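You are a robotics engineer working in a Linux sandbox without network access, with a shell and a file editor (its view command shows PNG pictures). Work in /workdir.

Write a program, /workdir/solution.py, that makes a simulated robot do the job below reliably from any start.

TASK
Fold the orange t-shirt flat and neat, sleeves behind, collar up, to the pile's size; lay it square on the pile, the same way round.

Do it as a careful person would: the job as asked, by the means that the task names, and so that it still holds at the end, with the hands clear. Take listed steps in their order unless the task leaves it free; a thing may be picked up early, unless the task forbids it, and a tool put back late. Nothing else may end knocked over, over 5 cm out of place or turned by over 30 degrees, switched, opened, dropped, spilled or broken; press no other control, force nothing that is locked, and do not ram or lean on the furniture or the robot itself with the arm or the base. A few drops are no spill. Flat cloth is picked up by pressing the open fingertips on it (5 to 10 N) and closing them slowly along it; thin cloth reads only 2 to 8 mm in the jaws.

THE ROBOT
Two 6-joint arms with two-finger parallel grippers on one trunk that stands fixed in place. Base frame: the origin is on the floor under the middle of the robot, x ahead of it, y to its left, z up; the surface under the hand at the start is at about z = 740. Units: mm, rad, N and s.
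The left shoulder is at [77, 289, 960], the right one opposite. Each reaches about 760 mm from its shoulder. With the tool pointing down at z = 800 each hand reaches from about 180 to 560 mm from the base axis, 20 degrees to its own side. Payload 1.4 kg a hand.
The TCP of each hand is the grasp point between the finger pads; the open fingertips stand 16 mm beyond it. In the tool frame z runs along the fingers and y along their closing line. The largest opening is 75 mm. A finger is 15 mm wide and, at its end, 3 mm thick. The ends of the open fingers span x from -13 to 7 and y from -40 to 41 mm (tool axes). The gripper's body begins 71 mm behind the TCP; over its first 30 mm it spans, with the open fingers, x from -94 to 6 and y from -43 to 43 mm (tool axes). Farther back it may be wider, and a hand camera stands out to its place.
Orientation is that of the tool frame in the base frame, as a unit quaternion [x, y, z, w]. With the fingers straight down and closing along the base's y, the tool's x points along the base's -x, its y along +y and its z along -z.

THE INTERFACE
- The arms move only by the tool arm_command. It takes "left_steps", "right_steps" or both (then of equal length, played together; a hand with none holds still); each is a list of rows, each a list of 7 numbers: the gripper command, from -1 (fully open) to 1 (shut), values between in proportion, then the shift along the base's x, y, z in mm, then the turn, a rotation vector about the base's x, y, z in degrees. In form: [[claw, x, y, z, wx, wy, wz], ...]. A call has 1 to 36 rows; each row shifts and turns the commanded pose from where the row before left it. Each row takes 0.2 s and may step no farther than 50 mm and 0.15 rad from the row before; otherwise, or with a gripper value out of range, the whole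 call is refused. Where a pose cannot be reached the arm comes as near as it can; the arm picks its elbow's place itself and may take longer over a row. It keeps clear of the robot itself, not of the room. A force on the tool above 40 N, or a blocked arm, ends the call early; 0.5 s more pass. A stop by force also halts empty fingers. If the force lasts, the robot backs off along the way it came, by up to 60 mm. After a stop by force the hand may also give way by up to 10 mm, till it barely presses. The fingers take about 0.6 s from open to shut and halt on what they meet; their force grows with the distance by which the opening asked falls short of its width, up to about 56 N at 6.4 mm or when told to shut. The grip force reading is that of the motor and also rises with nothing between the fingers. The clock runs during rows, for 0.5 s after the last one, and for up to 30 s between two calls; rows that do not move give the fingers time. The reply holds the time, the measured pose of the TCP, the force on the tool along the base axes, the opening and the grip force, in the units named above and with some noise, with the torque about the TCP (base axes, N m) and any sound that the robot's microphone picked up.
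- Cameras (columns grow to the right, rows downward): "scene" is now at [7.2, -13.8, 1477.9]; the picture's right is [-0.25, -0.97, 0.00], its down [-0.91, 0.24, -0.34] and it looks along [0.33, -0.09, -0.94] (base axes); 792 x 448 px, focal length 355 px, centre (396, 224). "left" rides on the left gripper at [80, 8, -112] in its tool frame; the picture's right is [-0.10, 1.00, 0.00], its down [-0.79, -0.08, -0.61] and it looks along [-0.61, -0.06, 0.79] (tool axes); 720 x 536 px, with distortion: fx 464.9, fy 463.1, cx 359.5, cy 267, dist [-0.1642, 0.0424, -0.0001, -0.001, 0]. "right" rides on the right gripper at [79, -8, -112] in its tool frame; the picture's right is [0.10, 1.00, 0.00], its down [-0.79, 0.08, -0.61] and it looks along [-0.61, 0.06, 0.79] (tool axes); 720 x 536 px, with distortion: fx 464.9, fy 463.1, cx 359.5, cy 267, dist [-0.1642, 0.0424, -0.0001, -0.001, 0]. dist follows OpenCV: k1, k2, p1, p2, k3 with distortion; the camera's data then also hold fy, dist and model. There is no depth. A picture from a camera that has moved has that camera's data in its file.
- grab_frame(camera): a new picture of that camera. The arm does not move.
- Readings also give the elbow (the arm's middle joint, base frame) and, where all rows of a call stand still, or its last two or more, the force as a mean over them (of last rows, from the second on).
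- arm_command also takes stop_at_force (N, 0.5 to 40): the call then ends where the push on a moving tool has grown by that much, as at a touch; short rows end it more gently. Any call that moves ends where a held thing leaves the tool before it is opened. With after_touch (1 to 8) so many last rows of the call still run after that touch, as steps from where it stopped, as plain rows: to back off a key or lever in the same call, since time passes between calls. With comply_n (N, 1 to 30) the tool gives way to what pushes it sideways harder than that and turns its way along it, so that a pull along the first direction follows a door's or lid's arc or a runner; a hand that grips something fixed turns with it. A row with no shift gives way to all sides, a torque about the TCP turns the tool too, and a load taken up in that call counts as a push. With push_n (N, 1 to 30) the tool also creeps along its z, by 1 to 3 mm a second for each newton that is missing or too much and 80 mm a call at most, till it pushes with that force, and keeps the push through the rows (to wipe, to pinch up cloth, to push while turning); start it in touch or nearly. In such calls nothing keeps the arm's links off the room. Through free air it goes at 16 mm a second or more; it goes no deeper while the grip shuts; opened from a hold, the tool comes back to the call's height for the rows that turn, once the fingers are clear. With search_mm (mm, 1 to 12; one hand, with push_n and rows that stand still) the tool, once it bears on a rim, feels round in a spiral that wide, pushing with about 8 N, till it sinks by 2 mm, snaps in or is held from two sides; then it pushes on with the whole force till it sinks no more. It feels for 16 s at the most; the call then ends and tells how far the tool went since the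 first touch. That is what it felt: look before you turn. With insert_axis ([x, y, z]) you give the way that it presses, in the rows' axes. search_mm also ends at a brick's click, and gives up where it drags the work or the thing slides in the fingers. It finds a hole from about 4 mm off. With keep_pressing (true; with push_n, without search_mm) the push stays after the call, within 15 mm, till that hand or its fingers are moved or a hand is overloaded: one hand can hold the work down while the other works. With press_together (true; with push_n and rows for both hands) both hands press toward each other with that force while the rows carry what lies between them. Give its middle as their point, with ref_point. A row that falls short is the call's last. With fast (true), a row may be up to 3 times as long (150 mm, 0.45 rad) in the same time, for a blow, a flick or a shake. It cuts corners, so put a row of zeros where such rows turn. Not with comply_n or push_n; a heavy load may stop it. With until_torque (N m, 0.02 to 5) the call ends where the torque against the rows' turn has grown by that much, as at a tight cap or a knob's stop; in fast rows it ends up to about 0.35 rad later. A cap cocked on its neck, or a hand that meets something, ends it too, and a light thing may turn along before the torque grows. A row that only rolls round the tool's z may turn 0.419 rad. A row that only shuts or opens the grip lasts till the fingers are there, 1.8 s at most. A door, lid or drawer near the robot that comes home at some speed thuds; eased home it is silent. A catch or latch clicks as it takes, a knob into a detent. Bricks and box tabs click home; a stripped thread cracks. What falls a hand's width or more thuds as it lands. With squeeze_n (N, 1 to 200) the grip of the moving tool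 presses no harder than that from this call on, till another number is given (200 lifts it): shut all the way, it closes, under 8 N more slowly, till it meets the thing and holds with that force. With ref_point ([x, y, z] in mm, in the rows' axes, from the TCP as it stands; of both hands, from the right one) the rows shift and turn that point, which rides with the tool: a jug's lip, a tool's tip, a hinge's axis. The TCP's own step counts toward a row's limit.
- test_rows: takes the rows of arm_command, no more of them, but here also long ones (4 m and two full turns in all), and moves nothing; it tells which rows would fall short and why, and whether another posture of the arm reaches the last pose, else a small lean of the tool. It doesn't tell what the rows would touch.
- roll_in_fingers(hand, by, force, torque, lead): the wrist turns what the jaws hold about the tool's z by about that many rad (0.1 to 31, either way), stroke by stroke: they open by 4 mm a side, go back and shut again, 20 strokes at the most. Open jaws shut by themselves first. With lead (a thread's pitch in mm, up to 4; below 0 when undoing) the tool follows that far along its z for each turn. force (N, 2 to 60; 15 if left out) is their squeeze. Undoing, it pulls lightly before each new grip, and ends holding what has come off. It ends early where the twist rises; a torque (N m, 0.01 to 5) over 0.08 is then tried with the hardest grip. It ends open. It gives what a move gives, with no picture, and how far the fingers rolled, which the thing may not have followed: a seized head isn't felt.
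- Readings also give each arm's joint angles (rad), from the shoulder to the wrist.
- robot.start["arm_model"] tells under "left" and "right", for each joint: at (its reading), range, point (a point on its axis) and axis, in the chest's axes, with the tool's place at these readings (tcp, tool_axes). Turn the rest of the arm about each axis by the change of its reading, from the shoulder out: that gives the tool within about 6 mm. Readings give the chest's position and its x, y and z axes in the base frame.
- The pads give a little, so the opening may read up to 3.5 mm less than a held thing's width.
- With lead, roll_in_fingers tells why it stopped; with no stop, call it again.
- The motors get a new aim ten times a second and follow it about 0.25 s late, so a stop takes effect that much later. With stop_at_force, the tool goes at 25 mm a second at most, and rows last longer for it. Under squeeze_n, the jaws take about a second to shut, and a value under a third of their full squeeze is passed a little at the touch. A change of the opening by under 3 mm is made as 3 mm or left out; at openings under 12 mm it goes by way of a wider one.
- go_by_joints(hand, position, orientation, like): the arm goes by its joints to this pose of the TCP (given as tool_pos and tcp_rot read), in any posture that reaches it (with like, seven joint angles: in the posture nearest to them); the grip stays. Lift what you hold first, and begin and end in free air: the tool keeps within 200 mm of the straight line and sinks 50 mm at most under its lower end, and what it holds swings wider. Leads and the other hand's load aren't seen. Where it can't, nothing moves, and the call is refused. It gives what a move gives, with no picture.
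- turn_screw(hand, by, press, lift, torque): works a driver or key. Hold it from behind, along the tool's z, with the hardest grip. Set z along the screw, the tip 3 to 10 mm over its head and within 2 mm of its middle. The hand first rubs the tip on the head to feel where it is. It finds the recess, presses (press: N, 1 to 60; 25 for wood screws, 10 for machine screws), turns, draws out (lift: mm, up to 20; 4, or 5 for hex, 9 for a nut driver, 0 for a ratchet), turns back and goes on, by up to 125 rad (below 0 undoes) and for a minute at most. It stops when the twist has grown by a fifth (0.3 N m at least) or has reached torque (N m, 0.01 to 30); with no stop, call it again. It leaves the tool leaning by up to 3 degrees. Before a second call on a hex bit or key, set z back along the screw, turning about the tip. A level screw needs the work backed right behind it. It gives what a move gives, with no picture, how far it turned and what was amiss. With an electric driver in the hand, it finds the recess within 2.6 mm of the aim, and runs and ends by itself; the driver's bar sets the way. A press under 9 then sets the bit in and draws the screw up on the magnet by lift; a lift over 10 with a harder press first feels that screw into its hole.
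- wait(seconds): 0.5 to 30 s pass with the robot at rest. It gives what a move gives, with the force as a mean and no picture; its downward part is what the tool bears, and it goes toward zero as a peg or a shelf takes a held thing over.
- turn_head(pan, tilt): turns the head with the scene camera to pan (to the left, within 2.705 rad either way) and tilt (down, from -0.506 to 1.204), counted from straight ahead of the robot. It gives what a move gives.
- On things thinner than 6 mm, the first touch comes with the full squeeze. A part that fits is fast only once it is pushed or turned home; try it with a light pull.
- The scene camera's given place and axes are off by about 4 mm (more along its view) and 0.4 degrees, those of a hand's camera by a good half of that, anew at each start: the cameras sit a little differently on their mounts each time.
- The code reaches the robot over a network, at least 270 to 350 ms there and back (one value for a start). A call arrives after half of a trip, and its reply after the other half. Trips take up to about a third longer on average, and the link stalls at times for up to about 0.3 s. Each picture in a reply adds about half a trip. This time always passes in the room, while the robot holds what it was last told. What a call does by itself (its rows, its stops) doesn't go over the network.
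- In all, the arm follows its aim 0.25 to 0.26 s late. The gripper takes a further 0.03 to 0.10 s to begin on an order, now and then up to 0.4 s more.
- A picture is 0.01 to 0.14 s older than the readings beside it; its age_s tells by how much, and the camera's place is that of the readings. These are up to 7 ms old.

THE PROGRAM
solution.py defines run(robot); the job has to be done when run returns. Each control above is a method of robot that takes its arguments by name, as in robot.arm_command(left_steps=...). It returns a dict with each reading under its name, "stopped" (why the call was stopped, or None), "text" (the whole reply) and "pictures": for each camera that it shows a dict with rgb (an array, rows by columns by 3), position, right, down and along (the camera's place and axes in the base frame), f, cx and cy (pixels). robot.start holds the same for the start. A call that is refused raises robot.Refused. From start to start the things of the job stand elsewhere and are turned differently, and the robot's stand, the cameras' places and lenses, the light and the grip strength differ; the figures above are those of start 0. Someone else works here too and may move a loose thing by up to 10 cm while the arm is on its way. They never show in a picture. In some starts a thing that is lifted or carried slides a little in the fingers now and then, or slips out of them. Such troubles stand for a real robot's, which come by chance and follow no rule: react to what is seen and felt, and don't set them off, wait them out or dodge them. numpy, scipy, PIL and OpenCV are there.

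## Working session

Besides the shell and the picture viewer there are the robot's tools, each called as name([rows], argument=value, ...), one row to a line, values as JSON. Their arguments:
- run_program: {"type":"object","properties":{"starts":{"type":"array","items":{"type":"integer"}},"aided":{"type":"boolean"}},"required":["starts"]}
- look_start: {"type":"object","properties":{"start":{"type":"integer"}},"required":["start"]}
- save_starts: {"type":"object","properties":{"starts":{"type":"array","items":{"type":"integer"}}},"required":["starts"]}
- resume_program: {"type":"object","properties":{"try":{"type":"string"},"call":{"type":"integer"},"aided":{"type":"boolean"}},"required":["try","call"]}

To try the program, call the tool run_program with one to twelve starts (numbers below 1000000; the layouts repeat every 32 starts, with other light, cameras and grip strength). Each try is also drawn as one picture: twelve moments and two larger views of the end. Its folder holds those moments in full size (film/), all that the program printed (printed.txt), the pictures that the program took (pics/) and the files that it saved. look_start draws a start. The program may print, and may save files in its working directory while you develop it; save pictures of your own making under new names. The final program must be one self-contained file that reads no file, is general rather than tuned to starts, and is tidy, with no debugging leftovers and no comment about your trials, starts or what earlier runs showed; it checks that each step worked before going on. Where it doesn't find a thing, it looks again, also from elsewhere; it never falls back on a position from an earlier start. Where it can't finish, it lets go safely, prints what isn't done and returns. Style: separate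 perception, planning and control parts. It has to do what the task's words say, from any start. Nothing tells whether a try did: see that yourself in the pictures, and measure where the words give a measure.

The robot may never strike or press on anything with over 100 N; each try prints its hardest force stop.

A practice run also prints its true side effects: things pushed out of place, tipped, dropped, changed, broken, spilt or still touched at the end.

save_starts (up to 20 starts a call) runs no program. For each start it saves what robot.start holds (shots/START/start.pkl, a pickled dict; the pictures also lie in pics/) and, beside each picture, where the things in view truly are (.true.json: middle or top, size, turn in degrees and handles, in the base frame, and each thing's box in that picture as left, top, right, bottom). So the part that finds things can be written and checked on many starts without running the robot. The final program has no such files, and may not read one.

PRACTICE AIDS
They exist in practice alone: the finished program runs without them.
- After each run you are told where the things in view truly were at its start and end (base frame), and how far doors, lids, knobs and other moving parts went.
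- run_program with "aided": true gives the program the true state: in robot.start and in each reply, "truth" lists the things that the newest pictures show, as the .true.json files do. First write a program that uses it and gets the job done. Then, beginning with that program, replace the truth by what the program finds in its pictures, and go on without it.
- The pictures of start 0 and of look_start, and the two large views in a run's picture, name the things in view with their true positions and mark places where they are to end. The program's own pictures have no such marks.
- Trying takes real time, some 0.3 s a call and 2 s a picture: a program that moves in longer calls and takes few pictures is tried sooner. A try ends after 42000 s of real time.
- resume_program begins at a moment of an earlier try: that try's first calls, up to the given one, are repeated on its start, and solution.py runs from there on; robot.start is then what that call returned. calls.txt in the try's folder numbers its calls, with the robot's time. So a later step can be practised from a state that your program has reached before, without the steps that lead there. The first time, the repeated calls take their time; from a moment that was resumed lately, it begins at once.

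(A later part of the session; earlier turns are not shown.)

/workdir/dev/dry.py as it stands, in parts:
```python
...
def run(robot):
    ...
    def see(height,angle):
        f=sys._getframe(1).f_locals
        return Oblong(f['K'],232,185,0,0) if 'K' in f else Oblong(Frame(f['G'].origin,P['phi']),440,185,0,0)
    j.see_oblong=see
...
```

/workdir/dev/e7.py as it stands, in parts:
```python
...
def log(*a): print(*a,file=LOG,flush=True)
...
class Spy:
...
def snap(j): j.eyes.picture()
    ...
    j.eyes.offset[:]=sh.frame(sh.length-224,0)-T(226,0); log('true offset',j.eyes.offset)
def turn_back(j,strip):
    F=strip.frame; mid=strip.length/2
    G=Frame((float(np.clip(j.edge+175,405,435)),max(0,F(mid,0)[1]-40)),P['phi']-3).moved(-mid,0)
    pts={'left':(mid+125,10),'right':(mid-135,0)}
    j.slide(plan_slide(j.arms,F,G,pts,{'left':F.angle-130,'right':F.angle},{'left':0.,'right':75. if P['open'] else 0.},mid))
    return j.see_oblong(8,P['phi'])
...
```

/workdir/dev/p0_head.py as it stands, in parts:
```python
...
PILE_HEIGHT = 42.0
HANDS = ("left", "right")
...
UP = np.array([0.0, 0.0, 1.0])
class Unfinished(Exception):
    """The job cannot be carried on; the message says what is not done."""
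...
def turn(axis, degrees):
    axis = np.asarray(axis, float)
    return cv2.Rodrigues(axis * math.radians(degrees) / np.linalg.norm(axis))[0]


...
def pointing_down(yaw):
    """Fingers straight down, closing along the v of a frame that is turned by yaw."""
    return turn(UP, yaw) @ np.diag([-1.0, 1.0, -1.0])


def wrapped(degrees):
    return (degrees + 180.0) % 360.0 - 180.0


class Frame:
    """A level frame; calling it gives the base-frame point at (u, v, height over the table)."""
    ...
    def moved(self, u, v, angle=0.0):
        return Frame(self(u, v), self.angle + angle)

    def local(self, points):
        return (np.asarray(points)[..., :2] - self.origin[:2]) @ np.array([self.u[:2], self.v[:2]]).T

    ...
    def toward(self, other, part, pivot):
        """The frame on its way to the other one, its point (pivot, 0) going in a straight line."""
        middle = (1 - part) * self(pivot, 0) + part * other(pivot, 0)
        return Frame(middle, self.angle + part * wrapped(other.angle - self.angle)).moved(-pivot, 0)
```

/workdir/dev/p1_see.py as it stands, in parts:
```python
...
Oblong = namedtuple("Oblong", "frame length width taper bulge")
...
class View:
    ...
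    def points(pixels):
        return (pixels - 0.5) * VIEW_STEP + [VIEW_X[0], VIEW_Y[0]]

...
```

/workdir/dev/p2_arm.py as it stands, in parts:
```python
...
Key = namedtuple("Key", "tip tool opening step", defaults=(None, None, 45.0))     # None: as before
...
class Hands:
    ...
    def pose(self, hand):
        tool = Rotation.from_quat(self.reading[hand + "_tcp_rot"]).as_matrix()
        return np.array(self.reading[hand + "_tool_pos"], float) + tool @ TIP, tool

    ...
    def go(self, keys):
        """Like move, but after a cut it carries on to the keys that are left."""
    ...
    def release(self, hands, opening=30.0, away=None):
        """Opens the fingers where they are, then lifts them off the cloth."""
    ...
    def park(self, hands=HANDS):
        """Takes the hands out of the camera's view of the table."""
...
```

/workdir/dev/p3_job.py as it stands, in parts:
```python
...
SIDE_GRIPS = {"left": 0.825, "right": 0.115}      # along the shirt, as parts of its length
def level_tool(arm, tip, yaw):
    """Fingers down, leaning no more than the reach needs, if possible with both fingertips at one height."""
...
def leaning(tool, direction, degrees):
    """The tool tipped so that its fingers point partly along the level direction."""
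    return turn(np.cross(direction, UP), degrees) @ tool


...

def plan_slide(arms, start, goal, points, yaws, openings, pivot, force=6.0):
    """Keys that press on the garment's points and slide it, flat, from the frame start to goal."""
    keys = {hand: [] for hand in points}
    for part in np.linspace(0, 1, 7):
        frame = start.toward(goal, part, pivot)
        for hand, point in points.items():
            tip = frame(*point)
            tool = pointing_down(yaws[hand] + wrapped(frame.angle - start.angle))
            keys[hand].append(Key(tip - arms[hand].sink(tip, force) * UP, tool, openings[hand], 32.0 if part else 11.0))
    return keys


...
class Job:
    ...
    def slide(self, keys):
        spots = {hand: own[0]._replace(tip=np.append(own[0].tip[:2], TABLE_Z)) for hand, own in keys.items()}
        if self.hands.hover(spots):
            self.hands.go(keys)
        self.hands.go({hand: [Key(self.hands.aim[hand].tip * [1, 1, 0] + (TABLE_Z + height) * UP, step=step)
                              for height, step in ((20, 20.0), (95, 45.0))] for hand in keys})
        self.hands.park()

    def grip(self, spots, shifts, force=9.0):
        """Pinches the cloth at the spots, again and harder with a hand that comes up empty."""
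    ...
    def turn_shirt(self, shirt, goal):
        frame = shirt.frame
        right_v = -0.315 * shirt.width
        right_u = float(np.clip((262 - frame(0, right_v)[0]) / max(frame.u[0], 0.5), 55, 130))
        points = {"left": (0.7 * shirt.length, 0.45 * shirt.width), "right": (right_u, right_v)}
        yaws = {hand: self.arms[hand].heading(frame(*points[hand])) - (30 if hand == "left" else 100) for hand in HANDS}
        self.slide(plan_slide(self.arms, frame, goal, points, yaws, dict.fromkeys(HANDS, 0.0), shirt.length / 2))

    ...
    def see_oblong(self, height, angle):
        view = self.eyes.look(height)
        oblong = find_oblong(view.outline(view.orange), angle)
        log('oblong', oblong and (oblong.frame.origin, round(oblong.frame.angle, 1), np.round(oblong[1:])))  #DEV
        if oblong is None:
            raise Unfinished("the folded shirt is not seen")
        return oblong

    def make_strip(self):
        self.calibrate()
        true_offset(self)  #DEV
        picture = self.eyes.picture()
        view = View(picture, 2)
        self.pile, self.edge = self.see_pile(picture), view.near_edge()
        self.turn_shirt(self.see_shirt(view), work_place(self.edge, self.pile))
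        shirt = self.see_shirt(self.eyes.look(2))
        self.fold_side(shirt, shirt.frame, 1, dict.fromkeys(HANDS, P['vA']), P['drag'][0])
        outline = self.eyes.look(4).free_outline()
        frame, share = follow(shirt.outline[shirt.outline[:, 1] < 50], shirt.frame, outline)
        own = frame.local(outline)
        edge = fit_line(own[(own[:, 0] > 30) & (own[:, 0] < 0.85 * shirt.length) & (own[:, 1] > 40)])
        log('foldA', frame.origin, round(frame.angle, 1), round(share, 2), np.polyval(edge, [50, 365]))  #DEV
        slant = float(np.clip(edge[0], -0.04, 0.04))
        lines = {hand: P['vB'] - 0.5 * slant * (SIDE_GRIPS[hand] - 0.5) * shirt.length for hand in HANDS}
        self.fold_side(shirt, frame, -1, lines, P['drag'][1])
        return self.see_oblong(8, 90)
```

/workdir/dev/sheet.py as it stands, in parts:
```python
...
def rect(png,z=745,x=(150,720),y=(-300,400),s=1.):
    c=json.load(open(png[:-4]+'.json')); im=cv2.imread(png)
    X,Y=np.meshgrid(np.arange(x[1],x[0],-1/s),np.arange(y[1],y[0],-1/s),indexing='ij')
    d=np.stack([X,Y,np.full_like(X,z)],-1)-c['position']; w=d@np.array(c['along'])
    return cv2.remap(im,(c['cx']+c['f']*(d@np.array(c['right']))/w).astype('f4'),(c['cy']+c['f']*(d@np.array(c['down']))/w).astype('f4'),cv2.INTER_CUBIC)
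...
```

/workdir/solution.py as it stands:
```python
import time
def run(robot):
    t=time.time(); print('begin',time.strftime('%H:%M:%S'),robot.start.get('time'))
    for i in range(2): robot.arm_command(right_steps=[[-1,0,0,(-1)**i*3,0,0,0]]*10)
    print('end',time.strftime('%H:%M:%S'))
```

View /tmp/s.png

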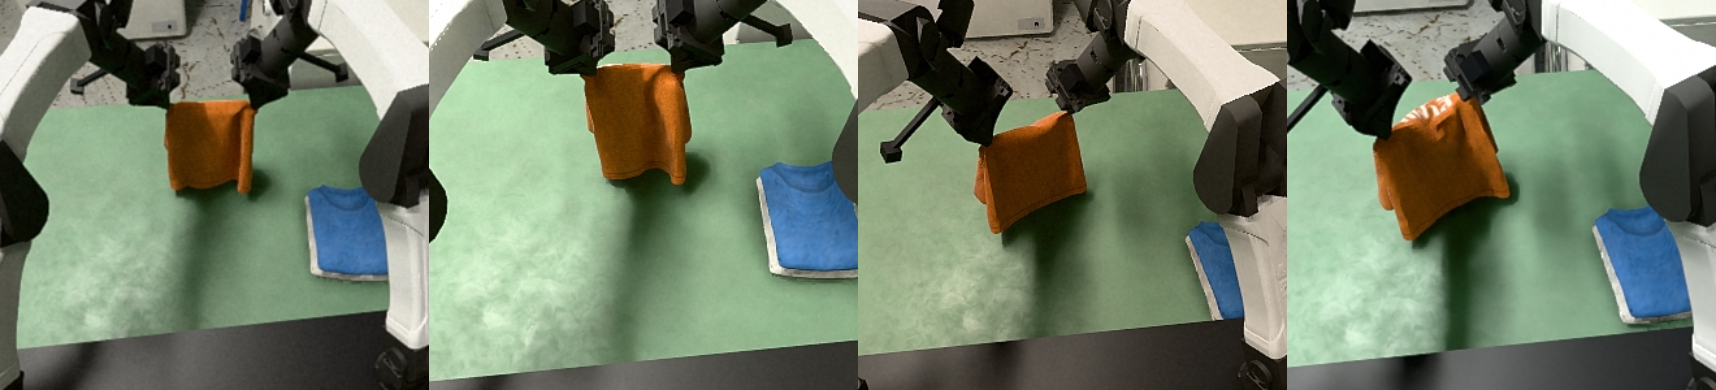

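```bash
cd /workdir/dev; python - <<'E'
import re
s=open('p3_job.py').read()
s=s.replace('''def plan_slide(arms, start, goal, points, yaws, openings, pivot, force=6.0):
    """Keys that press on the garment's points and slide it, flat, from the frame start to goal."""
    keys = {hand: [] for hand in points}
    for part in np.linspace(0, 1, 7):
        frame = start.toward(goal, part, pivot)
        for hand, point in points.items():
            tip = frame(*point)
''','''def plan_slide(arms, start, goal, points, yaws, openings, pivot, spread, force=6.0):
    """Keys that press on the garment's points and slide it, flat and taut, from the frame start to goal."""
    keys = {hand: [] for hand in points}
    middle = np.mean(list(points.values()), axis=0)
    for part in np.linspace(0, 1, 7):
        frame = start.toward(goal, part, pivot)
        for hand, point in points.items():
            outward = (point - middle) / np.linalg.norm(point - middle)
            tip = frame(*(point + part * spread * outward))
''')
s=s.replace("dict.fromkeys(HANDS, 0.0), shirt.length / 2))","dict.fromkeys(HANDS, 0.0), shirt.length / 2, P['spread']))")
s=s.replace("dict.fromkeys(HANDS, P['vA']), P['drag'][0])","{'left': P['vA'], 'right': P['vA'] - P['tap']}, P['drag'][0])")
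s=s.replace("""        slant = float(np.clip(edge[0], -0.04, 0.04))
        lines = {hand: P['vB'] - 0.5 * slant * (SIDE_GRIPS[hand] - 0.5) * shirt.length for hand in HANDS}
""","""        lines = {'left': P['vB'], 'right': P['vB'] - P['tap']}
""")
open('p3_job.py','w').write(s)
e=open('e7.py').read()
head=e[:e.index('def turn_back')]
open('devhead.py','w').write(head)
E
cat > e8.py <<'E'
def turn_back(j,strip):
    F=strip.frame; mid=strip.length/2
    G=Frame((float(np.clip(j.edge+200,415,430)),max(-10,F(mid,0)[1]-40)),P['phi']-3).moved(-mid,0)
    pts={'left':np.array((mid+105,35.)),'right':np.array((mid-125,-10.))}
    j.slide(plan_slide(j.arms,F,G,pts,{'left':F.angle-125,'right':F.angle},{'left':0.,'right':75.},mid,0))
    return j.see_oblong(8,P['phi'])
def two_grip(j,F,u,W):
    H=j.hands; spots={}; v=min(P['gv'],W/2-30)
    for h,s in SG.items():
        R=leaning(pointing_down(F.angle-90*s),-s*F.v,P['splay']); tip=F(u,s*v)
        out=np.append(tip[:2]-j.arms[h].base,0); out/=np.linalg.norm(out)
        along=max(0,out@(-s*F.v))
        spots[h]=Key(tip-out*(6+14*along),R,P['wh'])
    if not j.grip(spots,dict.fromkeys(HANDS,np.zeros(3)),P['fh']): raise Unfinished('half grip')
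    got={h:F.local(H.pose(h)[0]) for h in HANDS}; log('grips',got)
    return spots,got,(got['left'][1]-got['right'][1])/2+P['tens']
SG={'left':1,'right':-1}
def half(j,strip):
    F=strip.frame; H=j.hands; um=strip.length-P['lc']
    spots,got,v=two_grip(j,F,um,strip.width); L=um+14; vm=(got['left'][1]+got['right'][1])/2
    ang=j.pile.frame.angle
    xf=float(np.clip(j.pile.frame(0,330)[0],max(j.edge+25,285),315))
    K=Frame((xf,max(-70,j.pile.frame(115,0)[1]+290-115*math.sin(math.radians(ang)))),ang)
    def tool(h): return turn(UP,wrapped(K.angle-F.angle))@spots[h].tool
    up={h:[Key(F(got[h][0],vm+s*v,25),None,None,25.),Key(F(um+20,vm+s*v,L*.75),None,None,38.),Key(K(L+20,vm+s*v,L+P['hh']),tool(h),None,38.)] for h,s in SG.items()}
    H.go(up); snap(j)
    H.go({h:[Key(K(L-15,vm+s*v,L-28),None,None,25.),Key(K(28,vm+s*v,30),tool(h),None,30.),Key(K(0,vm+s*v,15),None,None,20.)] for h,s in SG.items()})
    H.release(HANDS,P['wrel'],{h:s*K.v*25 for h,s in SG.items()})
    H.park()
    return j.see_oblong(16,K.angle)
def tuck(j,strip):
    F=strip.frame; H=j.hands; ut=P['ut']
    spots,got,v=two_grip(j,F,ut,strip.width); vm=(got['left'][1]+got['right'][1])/2
    way=[(ut+20,25,25.),(ut+90,115,35.),(ut+175,ut+8,35.),(ut+100,80,30.),(ut+25,25,30.),(ut+8,14,20.)]
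    H.go({h:[Key(F(u,vm+s*v,z),spots[h].tool,None,st) for u,z,st in way] for h,s in SG.items()})
    H.release(HANDS,P['wrel'],{h:s*F.v*25 for h,s in SG.items()})
    H.park()
    return j.see_oblong(14,F.angle)
def one_grip(j,tip,yaw,w,force):
    arm=j.arms['right']; out=np.append(tip[:2]-arm.base,0); out/=np.linalg.norm(out)
    R=level_tool(arm,tip,yaw)
    if not j.grip({'right':Key(tip-8*out,R,w)},{'right':np.zeros(3)},force): raise Unfinished('one grip')
    return R
def hang_to_pile(j,strip,pile,up):
    F=strip.frame; H=j.hands; h='right'; arm=j.arms[h]; Q=pile.frame.moved(pile.length/2-114.5,0); top=PILE_HEIGHT
    sgn=-90 if F.angle>60 else 90
    R=one_grip(j,F(up,0),F.angle+sgn,P['wc'],P['fc']); hi=max(up,strip.length-up)
    H.go({h:[Key(F(up,0,40),R,None,25.),Key(F(up+10,0,hi+55),R,None,35.)]}); snap(j)
    R=pointing_down(Q.angle+sgn); keys=[]
    for s,z,lean,st in P['path']:
        tip=Q(s,0,top+z); lean=min(lean,-min(22,215-tip[0])) if tip[0]<215 else lean
        keys.append(Key(tip,leaning(R,Q.u,lean),None,st))
    H.go({h:keys[:1]}); snap(j); H.go({h:keys[1:]}); snap(j)
    H.release([h],P['wc'],{h:np.array([20.,0,0])*(1 if P['path'][-1][2]<=0 else -1)}); H.park([h]); snap(j)
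def carry_side(j,pk,pile):
    F=pk.frame; H=j.hands; h='right'; Q=pile.frame.moved(pile.length/2-pk.length/2,0); top=PILE_HEIGHT; w=P['wc']
    d=F.local(Q(pk.length/2,0))-[pk.length/2,0]; v=-pk.width/2+P['inside']+w/2
    u=pk.length/2+float(np.clip(d[0]/-d[1]*-v*P['ray'],-35,35)); log('drag',d,u)
    R=one_grip(j,F(u,v,4),F.angle,w,P['fc']); got=F.local(H.pose(h)[0]); log('got',got,u,v); u,v=got; ve=v+w/2-P['pull']
    R2=leaning(pointing_down(Q.angle),Q.v,P['leanc']); a=F(u,v+10); b=Q(u,ve); way=(b-a)/np.linalg.norm(b-a); per=1/abs(way@Q.v); hh=P['hs']
    def at(vv,z): return b-way*per*(vv-ve)+z*UP
    v0=Q.local(a)[1]
    H.go({h:[Key(F(u,v+5,30),R,None,25.),Key(at(min(v0,150),hh),R2,None,30.),Key(at(70,hh),R2,None,30.)]}); snap(j)
    H.go({h:[Key(at(25,max(hh-20,top+45)),R2,None,28.),Key(at(ve+20,top+30),R2,None,25.),Key(at(ve,top+17),R2,None,18.)]}); snap(j)
    H.release([h],w+10,{h:-Q.v*20}); H.park([h]); snap(j)
def carry_mid(j,pk,pile):
    F=pk.frame; H=j.hands; h='right'; Q=pile.frame.moved(pile.length/2-pk.length/2,0); top=PILE_HEIGHT; u=108
    R=one_grip(j,F(u,0,4),F.angle+90,P['wc'],P['fc']); u,v=F.local(H.pose(h)[0]); R2=pointing_down(Q.angle+90)
    H.go({h:[Key(F(u,v,30),R,None,25.),Key(F(u,v,150),R,None,30.),Key(Q(u+10,v+150,150),R2,None,35.)]}); snap(j)
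    H.go({h:[Key(Q(u+10,v+30,top+85),R2,None,28.),Key(Q(u-10,v+8,top+45),R2,None,20.),Key(Q(u,v,top+17),R2,None,12.)]}); snap(j)
    H.release([h],P['wc']+10); H.park([h]); snap(j)
D=dict(top=(205,150),vA=102,vB=86,tap=3,drag=(28,10),spread=6,phi=15,mode='side',splay=33,gv=50,wh=40.,fh=8,tens=-1,wrel=40.,lc=226,hh=6,
       wc=40.,fc=10,inside=14,hs=110,leanc=0,pull=5,ray=1,ut=135)
PT=[(325,250,0,35.),(315,190,0,25.),(165,100,0,28.),(35,28,0,25.),(5,18,0,15.)]
P6=[(255,405,0,35.),(243,345,0,25.),(120,290,0,28.),(-10,175,0,28.),(35,150,20,25.),(115,95,45,25.),(155,45,45,20.),(145,18,40,12.)]
P2=[(255,352,0,35.),(243,292,0,25.),(120,235,0,28.),(5,128,0,28.),(75,100,45,25.),(110,50,50,20.),(92,18,40,12.)]
VAR={29:dict(),
     24:dict(hs=85,wc=50.,gv=58,splay=28),
     13:dict(hs=140,leanc=25,gv=45,splay=37),
     6:dict(leanc=25,inside=8,wh=50.,spread=3),
     22:dict(hs=95,fc=13,wc=32.,fh=11,hh=-15,spread=10),
     11:dict(inside=-8,wc=50.,gv=55,splay=30,wh=32.),
     3:dict(mode='mid',wc=50.,spread=10),
     4:dict(mode='tuck',path=PT,wc=50.),
     8:dict(mode='tuck',path=PT,wc=40.,gv=58,splay=28,ut=140,spread=3),
     25:dict(mode='tuck',path=PT,wc=60.,ut=145),
     1:dict(mode='hang',up=378,path=P6,wc=40.),
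     19:dict(mode='hang',up=328,path=P2,wc=45.)}
HEM={29:(205,40),1:(254,120),25:(205,58),13:(207,-10),4:(193,27),6:(231,7),22:(220,104),24:(240,82),19:(172,2),11:(349,71),8:(266,-46),3:(306,91)}
P={}
def pick(robot):
    t=next(t for t in robot.start['truth'] if 'orange' in t['name']); hem=np.mean(t['own_corners'][:2],0)[:2]
    P.update({**D,**VAR[min(HEM,key=lambda k:np.linalg.norm(hem-HEM[k]))]}); log(P)
def rest(j,strip):
    m=P['mode']
    if m=='hang': return hang_to_pile(j,strip,j.pile,P['up'])
    strip=turn_back(j,strip)
    if m=='tuck':
        strip=tuck(j,strip); return hang_to_pile(j,strip,j.pile,strip.length-226)
    pk=half(j,strip); (carry_side if m=='side' else carry_mid)(j,pk,j.pile)
def run(robot):
    pick(robot); j=Job(Spy(robot))
    try: rest(j,j.make_strip())
    except Unfinished as e: log('UNFINISHED',e); print('unfinished:',e)
E
python - <<'E'
s=open('/workdir/dev/dry.py').read()
s=s.replace("        return Oblong(f['K'],232,185,0,0) if 'K' in f else","        if 'ut' in f: return Oblong(f['F'].moved(f['ut'],0),305,180,0,0)\n        return Oblong(f['K'],232,185,0,0) if 'K' in f else")
open('/workdir/dev/dry.py','w').write(s)
E
cat p0_head.py p1_see.py p2_arm.py p3_job.py devhead.py e8.py dry.py > ../solution.py; python fake.py 29 24 13 6 22 11 3 4 8 25 1 19 2>&1 | tail -40; grep -c "no reach" log.txt
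```

```text
29 time 95
24 time 100
13 time 97
6 time 96
22 time 97
11 time 99
3 time 102
4 time 101
8 time 103
25 time 102
1 time 83
19 time 82
0
```

```bash
cd /workdir/dev; cat p0_head.py p1_see.py p2_arm.py p3_job.py devhead.py e8.py > ../solution.py; python -m py_compile ../solution.py
```

```text
(no output)
```

run_program(starts=[29,24,13,6,22,11,3,4,8,25,1,19], aided=true)

```text
start 29: the program ran to its end; ended at 114 s after 47 calls; force stops 0; side effects: none; picture: runs/013_start29/film.png
truly, at the start (base frame, mm): orange t-shirt middle [436.0, 47.0, 742.0], its own corners (two of the hem, then the upper outer ends) [[200.0, 207.0, 742.0], [210.0, -126.0, 742.0], [558.0, -202.0, 743.0], [544.0, 303.0, 743.0]], the middle of its top edge [639.0, 53.0, 742.0], 100% lying open; folded blue t-shirt middle [373.0, -344.0, 771.0], turned -98.0 degrees; folded white t-shirt middle [371.0, -346.0, 750.0], turned -101.0 degrees
truly, at the end (base frame, mm): orange t-shirt middle [362.0, -300.0, 785.0], its own corners (two of the hem, then the upper outer ends) [[461.0, -226.0, 744.0], [406.0, -352.0, 783.0], [412.0, -284.0, 793.0], [447.0, -273.0, 779.0]], the middle of its top edge [460.0, -331.0, 783.0], 27% lying open; folded blue t-shirt middle [371.0, -366.0, 771.0], turned -93.0 degrees; folded white t-shirt middle [369.0, -358.0, 750.0], turned -99.0 degrees
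truly, parts that move: washing machine start button slides from 0 (shut) to 2 (open) mm: -0 at the start, -0 to -0 on the way, -0 at the end

start 24: the program ran to its end; ended at 116 s after 47 calls; force stops 0; side effects: none; picture: runs/013_start24/film.png
truly, at the start (base frame, mm): orange t-shirt middle [471.0, 95.0, 742.0], its own corners (two of the hem, then the upper outer ends) [[231.0, 249.0, 742.0], [249.0, -84.0, 742.0], [599.0, -151.0, 743.0], [572.0, 353.0, 743.0]], the middle of its top edge [674.0, 106.0, 742.0], 100% lying open; folded blue t-shirt middle [413.0, -346.0, 771.0], turned -94.0 degrees; folded white t-shirt middle [411.0, -346.0, 750.0], turned -97.0 degrees
truly, at the end (base frame, mm): orange t-shirt middle [406.0, -323.0, 795.0], its own corners (two of the hem, then the upper outer ends) [[508.0, -252.0, 773.0], [482.0, -389.0, 791.0], [461.0, -292.0, 795.0], [492.0, -353.0, 784.0]], the middle of its top edge [509.0, -325.0, 783.0], 25% lying open; folded blue t-shirt middle [413.0, -346.0, 771.0], turned -94.0 degrees; folded white t-shirt middle [411.0, -346.0, 750.0], turned -97.0 degrees

start 13: the program ran to its end; ended at 112 s after 47 calls; force stops 0; side effects: none; picture: runs/013_start13/film.png
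truly, at the start (base frame, mm): orange t-shirt middle [438.0, -16.0, 742.0], its own corners (two of the hem, then the upper outer ends) [[211.0, 156.0, 742.0], [203.0, -177.0, 742.0], [547.0, -271.0, 743.0], [559.0, 233.0, 743.0]], the middle of its top edge [641.0, -21.0, 742.0], 100% lying open; folded blue t-shirt middle [293.0, -383.0, 771.0], turned -85.0 degrees; folded white t-shirt middle [294.0, -377.0, 750.0], turned -88.0 degrees
truly, at the end (base frame, mm): orange t-shirt middle [286.0, -345.0, 788.0], its own corners (two of the hem, then the upper outer ends) [[342.0, -215.0, 748.0], [359.0, -395.0, 787.0], [332.0, -314.0, 796.0], [372.0, -310.0, 783.0]], the middle of its top edge [400.0, -366.0, 782.0], 29% lying open; folded blue t-shirt middle [288.0, -399.0, 771.0], turned -82.0 degrees; folded white t-shirt middle [290.0, -387.0, 750.0], turned -86.0 degrees
truly, parts that move: washing machine start button slides from 0 (shut) to 2 (open) mm: -0 at the start, -0 to -0 on the way, -0 at the end

start 6: the program ran to its end; ended at 110 s after 47 calls; force stops 0; side effects: none; picture: runs/013_start6/film.png
truly, at the start (base frame, mm): orange t-shirt middle [462.0, 21.0, 742.0], its own corners (two of the hem, then the upper outer ends) [[221.0, 173.0, 742.0], [241.0, -159.0, 742.0], [592.0, -224.0, 743.0], [561.0, 280.0, 743.0]], the middle of its top edge [665.0, 33.0, 742.0], 100% lying open; folded blue t-shirt middle [299.0, -353.0, 771.0], turned -94.0 degrees; folded white t-shirt middle [297.0, -354.0, 750.0], turned -96.0 degrees
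truly, at the end (base frame, mm): orange t-shirt middle [321.0, -262.0, 774.0], its own corners (two of the hem, then the upper outer ends) [[395.0, -118.0, 747.0], [416.0, -223.0, 742.0], [370.0, -296.0, 784.0], [409.0, -202.0, 758.0]], the middle of its top edge [400.0, -314.0, 783.0], 33% lying open; folded blue t-shirt middle [298.0, -356.0, 771.0], turned -93.0 degrees; folded white t-shirt middle [296.0, -356.0, 750.0], turned -96.0 degrees
truly, parts that move: washing machine start button slides from 0 (shut) to 2 (open) mm: -0 at the start, -0 to -0 on the way, -0 at the end

start 22: the program ran to its end; ended at 114 s after 47 calls; force stops 0; side effects: none; picture: runs/013_start22/film.png
truly, at the start (base frame, mm): orange t-shirt middle [449.0, 69.0, 742.0], its own corners (two of the hem, then the upper outer ends) [[246.0, 269.0, 742.0], [195.0, -60.0, 742.0], [524.0, -198.0, 743.0], [601.0, 301.0, 743.0]], the middle of its top edge [650.0, 38.0, 742.0], 100% lying open; folded blue t-shirt middle [321.0, -323.0, 771.0], turned -84.0 degrees; folded white t-shirt middle [321.0, -316.0, 750.0], turned -87.0 degrees
truly, at the end (base frame, mm): orange t-shirt middle [310.0, -255.0, 781.0], its own corners (two of the hem, then the upper outer ends) [[316.0, -106.0, 750.0], [383.0, -188.0, 745.0], [341.0, -250.0, 795.0], [378.0, -189.0, 761.0]], the middle of its top edge [412.0, -275.0, 788.0], 28% lying open; folded blue t-shirt middle [317.0, -358.0, 771.0], turned -78.0 degrees; folded white t-shirt middle [318.0, -331.0, 750.0], turned -85.0 degrees

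start 11: the program ran to its end; ended at 23 s after 11 calls; force stops 1, the hardest at 50 N; side effects: none; picture: runs/013_start11/film.png
truly, at the start (base frame, mm): orange t-shirt middle [578.0, 107.0, 742.0], its own corners (two of the hem, then the upper outer ends) [[324.0, 236.0, 742.0], [374.0, -93.0, 742.0], [730.0, -125.0, 743.0], [654.0, 373.0, 743.0]], the middle of its top edge [779.0, 137.0, 742.0], 100% lying open; folded blue t-shirt middle [503.0, -341.0, 771.0], turned -77.0 degrees; folded white t-shirt middle [502.0, -332.0, 750.0], turned -80.0 degrees
truly, at the end (base frame, mm): orange t-shirt middle [578.0, 107.0, 742.0], its own corners (two of the hem, then the upper outer ends) [[324.0, 236.0, 742.0], [374.0, -93.0, 742.0], [730.0, -125.0, 743.0], [653.0, 373.0, 742.0]], the middle of its top edge [779.0, 137.0, 742.0], 100% lying open; folded blue t-shirt middle [503.0, -341.0, 771.0], turned -77.0 degrees; folded white t-shirt middle [502.0, -332.0, 750.0], turned -80.0 degrees
unfinished: the shirt's side could not be pinched up

start 3: the program ran to its end; ended at 118 s after 47 calls; force stops 0; side effects: none; picture: runs/013_start3/film.png
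truly, at the start (base frame, mm): orange t-shirt middle [537.0, 82.0, 742.0], its own corners (two of the hem, then the upper outer ends) [[313.0, 257.0, 742.0], [299.0, -75.0, 742.0], [642.0, -175.0, 743.0], [662.0, 329.0, 743.0]], the middle of its top edge [740.0, 73.0, 742.0], 100% lying open; folded blue t-shirt middle [407.0, -243.0, 771.0], turned -99.0 degrees; folded white t-shirt middle [405.0, -245.0, 750.0], turned -101.0 degrees
truly, at the end (base frame, mm): orange t-shirt middle [427.0, -170.0, 786.0], its own corners (two of the hem, then the upper outer ends) [[434.0, 18.0, 746.0], [505.0, -15.0, 756.0], [442.0, -194.0, 805.0], [446.0, -249.0, 784.0]], the middle of its top edge [465.0, -191.0, 788.0], 31% lying open; folded blue t-shirt middle [407.0, -243.0, 771.0], turned -99.0 degrees; folded white t-shirt middle [405.0, -245.0, 750.0], turned -101.0 degrees

start 4: the program ran to its end; ended at 116 s after 47 calls; force stops 0; side effects: none; picture: runs/013_start4/film.png
truly, at the start (base frame, mm): orange t-shirt middle [424.0, 20.0, 742.0], its own corners (two of the hem, then the upper outer ends) [[199.0, 194.0, 742.0], [187.0, -139.0, 742.0], [530.0, -237.0, 743.0], [548.0, 268.0, 743.0]], the middle of its top edge [627.0, 12.0, 742.0], 100% lying open; folded blue t-shirt middle [435.0, -399.0, 771.0], turned -93.0 degrees; folded white t-shirt middle [433.0, -399.0, 750.0], turned -95.0 degrees
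truly, at the end (base frame, mm): orange t-shirt middle [402.0, -383.0, 797.0], its own corners (two of the hem, then the upper outer ends) [[392.0, -367.0, 783.0], [360.0, -424.0, 796.0], [493.0, -338.0, 787.0], [495.0, -433.0, 784.0]], the middle of its top edge [547.0, -402.0, 779.0], 29% lying open; folded blue t-shirt middle [428.0, -399.0, 771.0], turned -93.0 degrees; folded white t-shirt middle [427.0, -399.0, 750.0], turned -96.0 degrees
truly, parts that move: washing machine start button slides from 0 (shut) to 2 (open) mm: -0 at the start, -0 to -0 on the way, -0 at the end

start 8: the program ran to its end; ended at 115 s after 47 calls; force stops 0; side effects: none; picture: runs/013_start8/film.png
truly, at the start (base frame, mm): orange t-shirt middle [496.0, -72.0, 742.0], its own corners (two of the hem, then the upper outer ends) [[284.0, 119.0, 742.0], [248.0, -212.0, 742.0], [582.0, -335.0, 743.0], [638.0, 166.0, 743.0]], the middle of its top edge [698.0, -94.0, 742.0], 100% lying open; folded blue t-shirt middle [443.0, -500.0, 771.0], turned -113.0 degrees; folded white t-shirt middle [441.0, -492.0, 750.0], turned -116.0 degrees
truly, at the end (base frame, mm): orange t-shirt middle [449.0, -490.0, 798.0], its own corners (two of the hem, then the upper outer ends) [[512.0, -513.0, 786.0], [466.0, -521.0, 792.0], [548.0, -508.0, 788.0], [534.0, -539.0, 783.0]], the middle of its top edge [554.0, -553.0, 781.0], 28% lying open; folded blue t-shirt middle [443.0, -500.0, 771.0], turned -113.0 degrees; folded white t-shirt middle [441.0, -492.0, 750.0], turned -116.0 degrees

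start 25: the program ran to its end; ended at 117 s after 47 calls; force stops 0; side effects: none; picture: runs/013_start25/film.png
truly, at the start (base frame, mm): orange t-shirt middle [434.0, 24.0, 742.0], its own corners (two of the hem, then the upper outer ends) [[230.0, 223.0, 742.0], [180.0, -106.0, 742.0], [510.0, -243.0, 743.0], [585.0, 256.0, 743.0]], the middle of its top edge [635.0, -7.0, 742.0], 100% lying open; folded blue t-shirt middle [324.0, -404.0, 771.0], turned -107.0 degrees; folded white t-shirt middle [322.0, -400.0, 750.0], turned -109.0 degrees
truly, at the end (base frame, mm): orange t-shirt middle [289.0, -390.0, 797.0], its own corners (two of the hem, then the upper outer ends) [[337.0, -334.0, 787.0], [261.0, -405.0, 784.0], [377.0, -421.0, 791.0], [381.0, -433.0, 789.0]], the middle of its top edge [427.0, -439.0, 783.0], 31% lying open; folded blue t-shirt middle [324.0, -404.0, 771.0], turned -107.0 degrees; folded white t-shirt middle [322.0, -400.0, 750.0], turned -109.0 degrees

start 1: the program ran to its end; ended at 88 s after 34 calls; force stops 0; side effects: none; picture: runs/013_start1/film.png
truly, at the start (base frame, mm): orange t-shirt middle [482.0, 81.0, 742.0], its own corners (two of the hem, then the upper outer ends) [[282.0, 284.0, 742.0], [226.0, -45.0, 742.0], [553.0, -187.0, 743.0], [637.0, 310.0, 743.0]], the middle of its top edge [682.0, 47.0, 742.0], 100% lying open; folded blue t-shirt middle [368.0, -380.0, 771.0], turned -91.0 degrees; folded white t-shirt middle [366.0, -378.0, 750.0], turned -94.0 degrees
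truly, at the end (base frame, mm): orange t-shirt middle [391.0, 69.0, 748.0], its own corners (two of the hem, then the upper outer ends) [[397.0, -144.0, 742.0], [424.0, -147.0, 741.0], [320.0, 173.0, 745.0], [468.0, 165.0, 741.0]], the middle of its top edge [388.0, 253.0, 742.0], 45% lying open
unfinished: one grip

start 19: the program ran to its end; ended at 89 s after 36 calls; force stops 0; side effects: none; picture: runs/013_start19/film.png
truly, at the start (base frame, mm): orange t-shirt middle [404.0, 3.0, 742.0], its own corners (two of the hem, then the upper outer ends) [[172.0, 168.0, 742.0], [173.0, -165.0, 742.0], [520.0, -249.0, 743.0], [518.0, 256.0, 743.0]], the middle of its top edge [607.0, 4.0, 742.0], 100% lying open; folded blue t-shirt middle [302.0, -484.0, 771.0], turned -81.0 degrees; folded white t-shirt middle [302.0, -475.0, 750.0], turned -84.0 degrees
truly, at the end (base frame, mm): orange t-shirt middle [290.0, -466.0, 805.0], its own corners (two of the hem, then the upper outer ends) [[410.0, -387.0, 795.0], [420.0, -492.0, 797.0], [302.0, -437.0, 832.0], [274.0, -536.0, 797.0]], the middle of its top edge [262.0, -467.0, 792.0], 22% lying open; folded blue t-shirt middle [302.0, -484.0, 771.0], turned -81.0 degrees; folded white t-shirt middle [302.0, -475.0, 750.0], turned -84.0 degrees
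```

```bash
cd /workdir/dev; python - <<'E'
import cv2,glob,numpy as np
from sheet import *
rows=[]
for k in (29,24,13,6,22,3,4,8,25):
    P=sorted(glob.glob(f'/workdir/runs/013_start{k}/pics/*_scene.png'))
    tuck=k in(4,8,25)
    ims=[rect(P[7],x=(190,680),y=(-170,190),s=.5),rect(P[8 if tuck else 9],z=755,x=(190,680),y=(-220,160),s=.5),rect(P[-1],z=790,x=(160,650),y=(-620,-100),s=.5)]
    im=np.hstack(ims); cv2.putText(im,str(k),(4,16),0,.55,(0,0,0),2); rows.append(im)
cv2.imwrite('/tmp/s.png',np.vstack([np.hstack(rows[i:i+3]) for i in range(0,9,3)]))
E
for k in 29 24 13 6 22 3 4 8 25 1 19; do echo "== $k" $(grep "^oblong" ../runs/013_start$k/log.txt | sed 's/.*array(\[\(.*\)\]))/[\1]/') $(grep "pinch<grip" ../runs/013_start$k/log.txt | tail -n +3 | grep -o "w[0-9.]* " | tr -d '\n'); done; grep -v "snap" ../runs/013_start11/log.txt | tail -8 | cut -c1-400
```

```text
== 29 [440., 166., -2., 9.] [443., 162., -2., 9.] [233., 201., 24., 14.] w2.7 w4.2 w39.5 w3.8
== 24 [440., 166., 1., 8.] [442., 163., -0., 12.] [220., 177., 23., 18.] w3.4 w4.2 w40.3 w10.6
== 13 [434., 186., -5., 11.] [438., 182., -3., 10.] [232., 209., 17., 16.] w3.7 w4.8 w39.6 w4.4
== 6 [437., 163., -2., 9.] [448., 161., -3., 10.] [205., 177., 47., 20.] w4.5 w4.2 w40.5 w4.5
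== 22 [432., 170., -3., 9.] [430., 166., -4., 12.] [235., 194., 25., 17.] w5.5 w2.1 w40.3 w3.1
== 3 [432., 171., -1., 11.] [468., 166., 1., 25.] [219., 180., 27., 13.] w6.7 w4.8 w39.6 w7.4
== 4 [441., 163., -2., 9.] [441., 161., -1., 7.] [300., 159., 3., 11.] w4.1 w4.1 w40.1 w9.4
== 8 [430., 160., 1., 7.] [435., 159., 0., 9.] [305., 157., 7., 10.] w4.2 w3.0 w40.2 w6.6
== 25 [433., 169., -1., 6.] [434., 164., 0., 8.] [295., 174., -3., 46.] w4.0 w3.7 w40.0 w8.8
== 1 [440., 167., -0., 9.] w29.7 w0.0 w29.7 w0.0 w29.7 w0.0
== 19 [440., 165., -2., 14.] w30.0 w8.4
[63s t=13.9] slide<turn_shirt(3)  | l [634. 272. 822.] e[ -2.   1. -13.] r[0. 1. 0.] F[-9.  2. -1.] w0.0 g40.4 | r [412. -24. 834.] e[ 2.  1. -1.] r[ 0. -0.  0.] F[ 1. -0. -3.] w0.0 g35.6
   TEXT ['stops so far: 1, the hardest at 50 N']
[78s t=18.3] park<slide(18)  | l [282. 490. 899.] e[ 2.  0. -1.] r[-0.  0. -0.] F[ 0.  0. -0.] w0.0 g40.8 | r [ 221. -490.  957.] e[6. 0. 7.] r[ 1.  0. -0.] F[ 5. -4.  2.] w0.0 g35.8
   TEXT ['stops so far: 1, the hardest at 50 N']
shirt (array([344.,  71., 740.]), np.float64(8.6), 455, 335)
[93s t=22.5] hover<grip(19)  | l [533. 329. 858.] e[-167.  101.   98.] r[-11.   2.  50.] F[-4.  1. -1.] w29.7 g0.0 | r [320. -56. 872.] e[ -61. -233.  112.] r[-0. 10.  5.] F[-2. -4. -1.] w29.7 g0.0
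   TEXT ['left hand out of reach, approached as far as the arm can: row 11 (row 11: joint 6 at its end (1 is at the shoulder); short by 18.0 mm and 0.087 rad)', 'stops so far: 1, the hardest at 50 N']
UNFINISHED the shirt's side could not be pinched up
```

View /tmp/s.png

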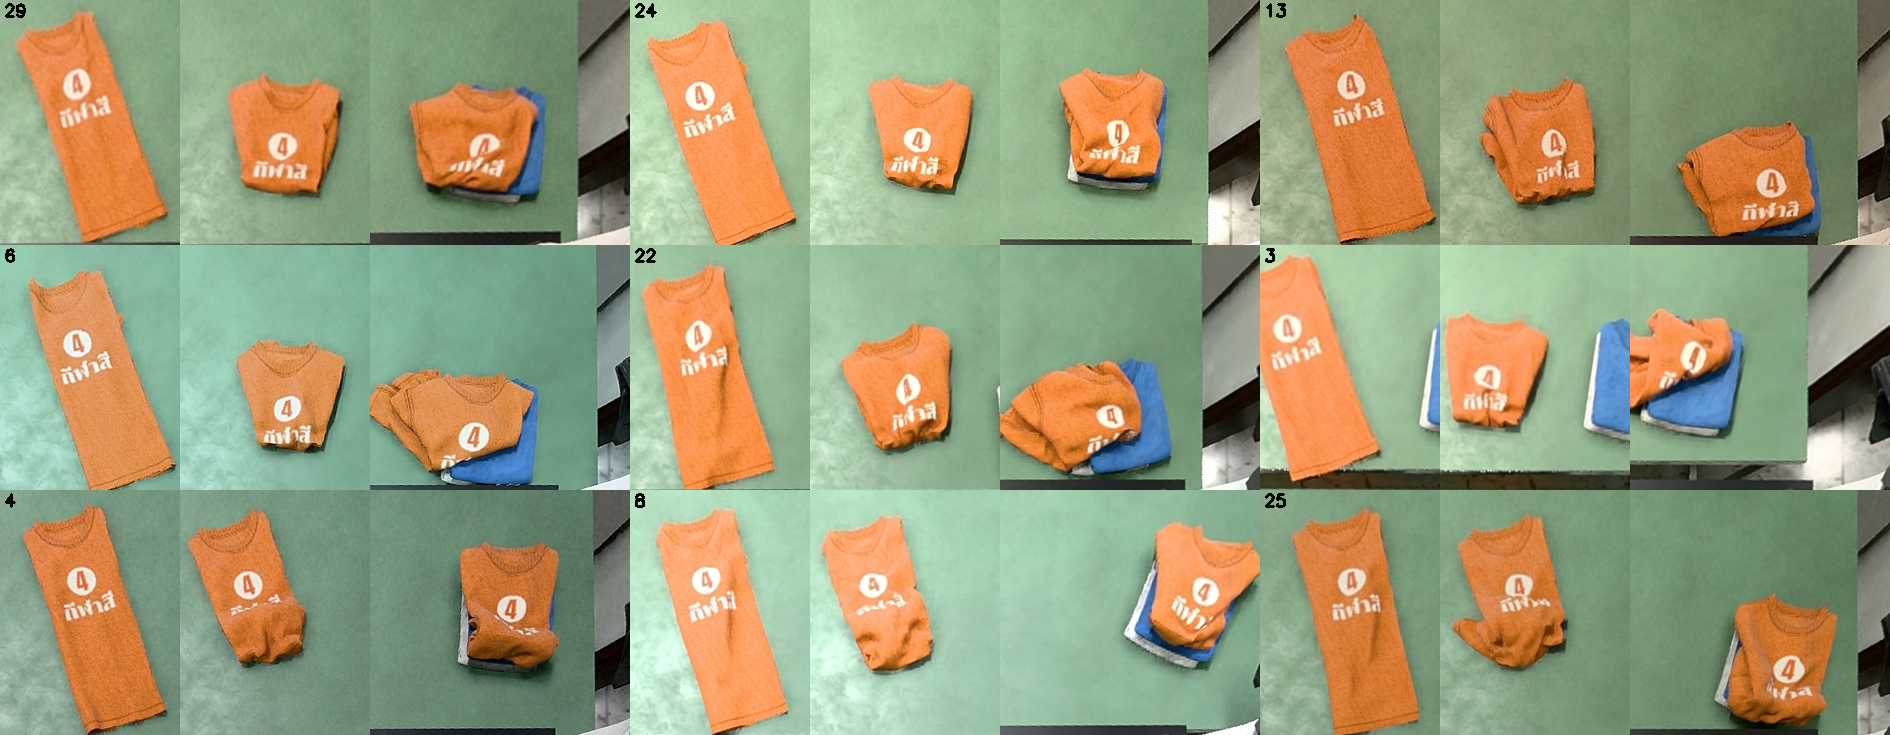

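```bash
cd /workdir/dev; python - <<'E'
import cv2,glob,numpy as np
from sheet import *
rows=[]
for k,i in ((19,7),(4,9),(8,9),(25,9)):
    P=sorted(glob.glob(f'/workdir/runs/013_start{k}/pics/*_scene.png'))
    a=cv2.imread(P[i])[60:330,250:520]; b=cv2.imread(P[i+1])[40:310,430:730]; c=cv2.imread(P[i+2])[80:350,430:730]
    im=np.hstack([a,b,c]); cv2.putText(im,str(k),(4,16),0,.55,(0,0,0),2); rows.append(im)
cv2.imwrite('/tmp/s.png',np.vstack([np.hstack(rows[i:i+2]) for i in range(0,4,2)]))
E
grep -v "snap" ../runs/013_start11/log.txt | sed -n 8,11p | cut -c1-420; grep "turn_shirt\|hover<slide" ../runs/010_start11/log.txt | head -2 | cut -c1-250;  grep "snap" ../runs/013_start19/log.txt | tail -5 | cut -c1-230; grep "pinch<" ../runs/013_start1/log.txt | tail -3 | sed 's/| l [^|]*|/|/'
```

```text
[58s t=12.4] hover<slide(13) stopped in row 13 (left hand): the force on the tool passed its limit at 50 N (the readings are from after the stop); the commanded pose is now the measured one | l [636. 271. 775.] e[ 0.  3. 15.] r[-0. -1. -0.] F[-2.  0. -1.] w0.0 g39.9 | r [411. -25. 768.] e[-3.  0.  8.] r[0. 0. 0.] F[-1. -0. -2.] w0.0 g35.7
   TEXT ['stops so far: 1, the hardest at 50 N', 'stopped in row 13 (left hand): the force on the tool passed its limit at 50 N (the readings are from after the stop); the commanded pose is now the measured one']
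[63s t=13.9] slide<turn_shirt(3)  | l [634. 272. 822.] e[ -2.   1. -13.] r[0. 1. 0.] F[-9.  2. -1.] w0.0 g40.4 | r [412. -24. 834.] e[ 2.  1. -1.] r[ 0. -0.  0.] F[ 1. -0. -3.] w0.0 g35.6
   TEXT ['stops so far: 1, the hardest at 50 N']
[42s t=12.0] hover<slide(13)  | l [643. 268. 774.] e[ 6.  1. 14.] r[-0. -2. -0.] F[-8.  1.  1.] w0.0 g39.9 | r [414. -23. 763.] e[-0.  2.  3.] r[ 1. -1.  0.] F[1. 0. 2.] w0.0 g35.7
[221s t=17.3] slide<turn_shirt(22)  | l [286. 126. 744.] e[16. -4. 12.] r[-1. -2.  1.] F[5. 2. 8.] w0.0 g40.4 | r [ 537. -116.  743.] e[-8. -2. 22.] r[ 0.  2. -1.] F[-3. -1.  7.] w0.0 g35.6
snap scene 6 [{'centre': [388.0, 13.0, 748.0], 'top_z': 765.0, 'own_corners': [[344.0, -214.0, 742.0], [406.0, -220.0, 742.0], [354.0, 115.0, 745.0], [478.0, 118.0, 745.0]], 'neck': [405.0, 209.0, 742.0]}, {'centre': [302.0, -484.
snap scene 7 [{'centre': [408.0, 107.0, 999.0], 'top_z': 1119.0, 'own_corners': [[417.0, 111.0, 788.0], [428.0, 92.0, 794.0], [367.0, 128.0, 1080.0], [482.0, 111.0, 1071.0]], 'neck': [430.0, 136.0, 1012.0]}]
snap scene 8 [{'centre': [442.0, -451.0, 1023.0], 'top_z': 1142.0, 'own_corners': [[463.0, -420.0, 816.0], [460.0, -450.0, 816.0], [440.0, -417.0, 1112.0], [467.0, -526.0, 1079.0]], 'neck': [475.0, -453.0, 1034.0]}, {'centre': [30
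snap scene 9 [{'centre': [294.0, -467.0, 801.0], 'top_z': 855.0, 'own_corners': [[411.0, -387.0, 795.0], [420.0, -492.0, 797.0], [304.0, -442.0, 825.0], [277.0, -539.0, 797.0]], 'neck': [263.0, -467.0, 792.0]}, {'centre': [302.0, 
snap scene 10 [{'centre': [290.0, -466.0, 805.0], 'top_z': 860.0, 'own_corners': [[410.0, -387.0, 795.0], [420.0, -492.0, 797.0], [302.0, -437.0, 832.0], [274.0, -536.0, 797.0]], 'neck': [262.0, -467.0, 792.0]}, {'centre': [302.0,
[1447s t=70.9] pinch<grip(13)  | r [410. 199. 756.] e[21. 24. 47.] r[ 6. -4. -0.] F[3. 2. 9.] w0.0 g11.2
[1640s t=78.2] pinch<grip(13)  | r [408. 201. 756.] e[16. 26. 46.] r[ 6. -3. -0.] F[-3. -3.  9.] w0.0 g1.0
[1847s t=85.3] pinch<grip(13)  | r [408. 202. 755.] e[17. 26. 46.] r[ 6. -3.  0.] F[-3. -6. 10.] w0.0 g0.1
```

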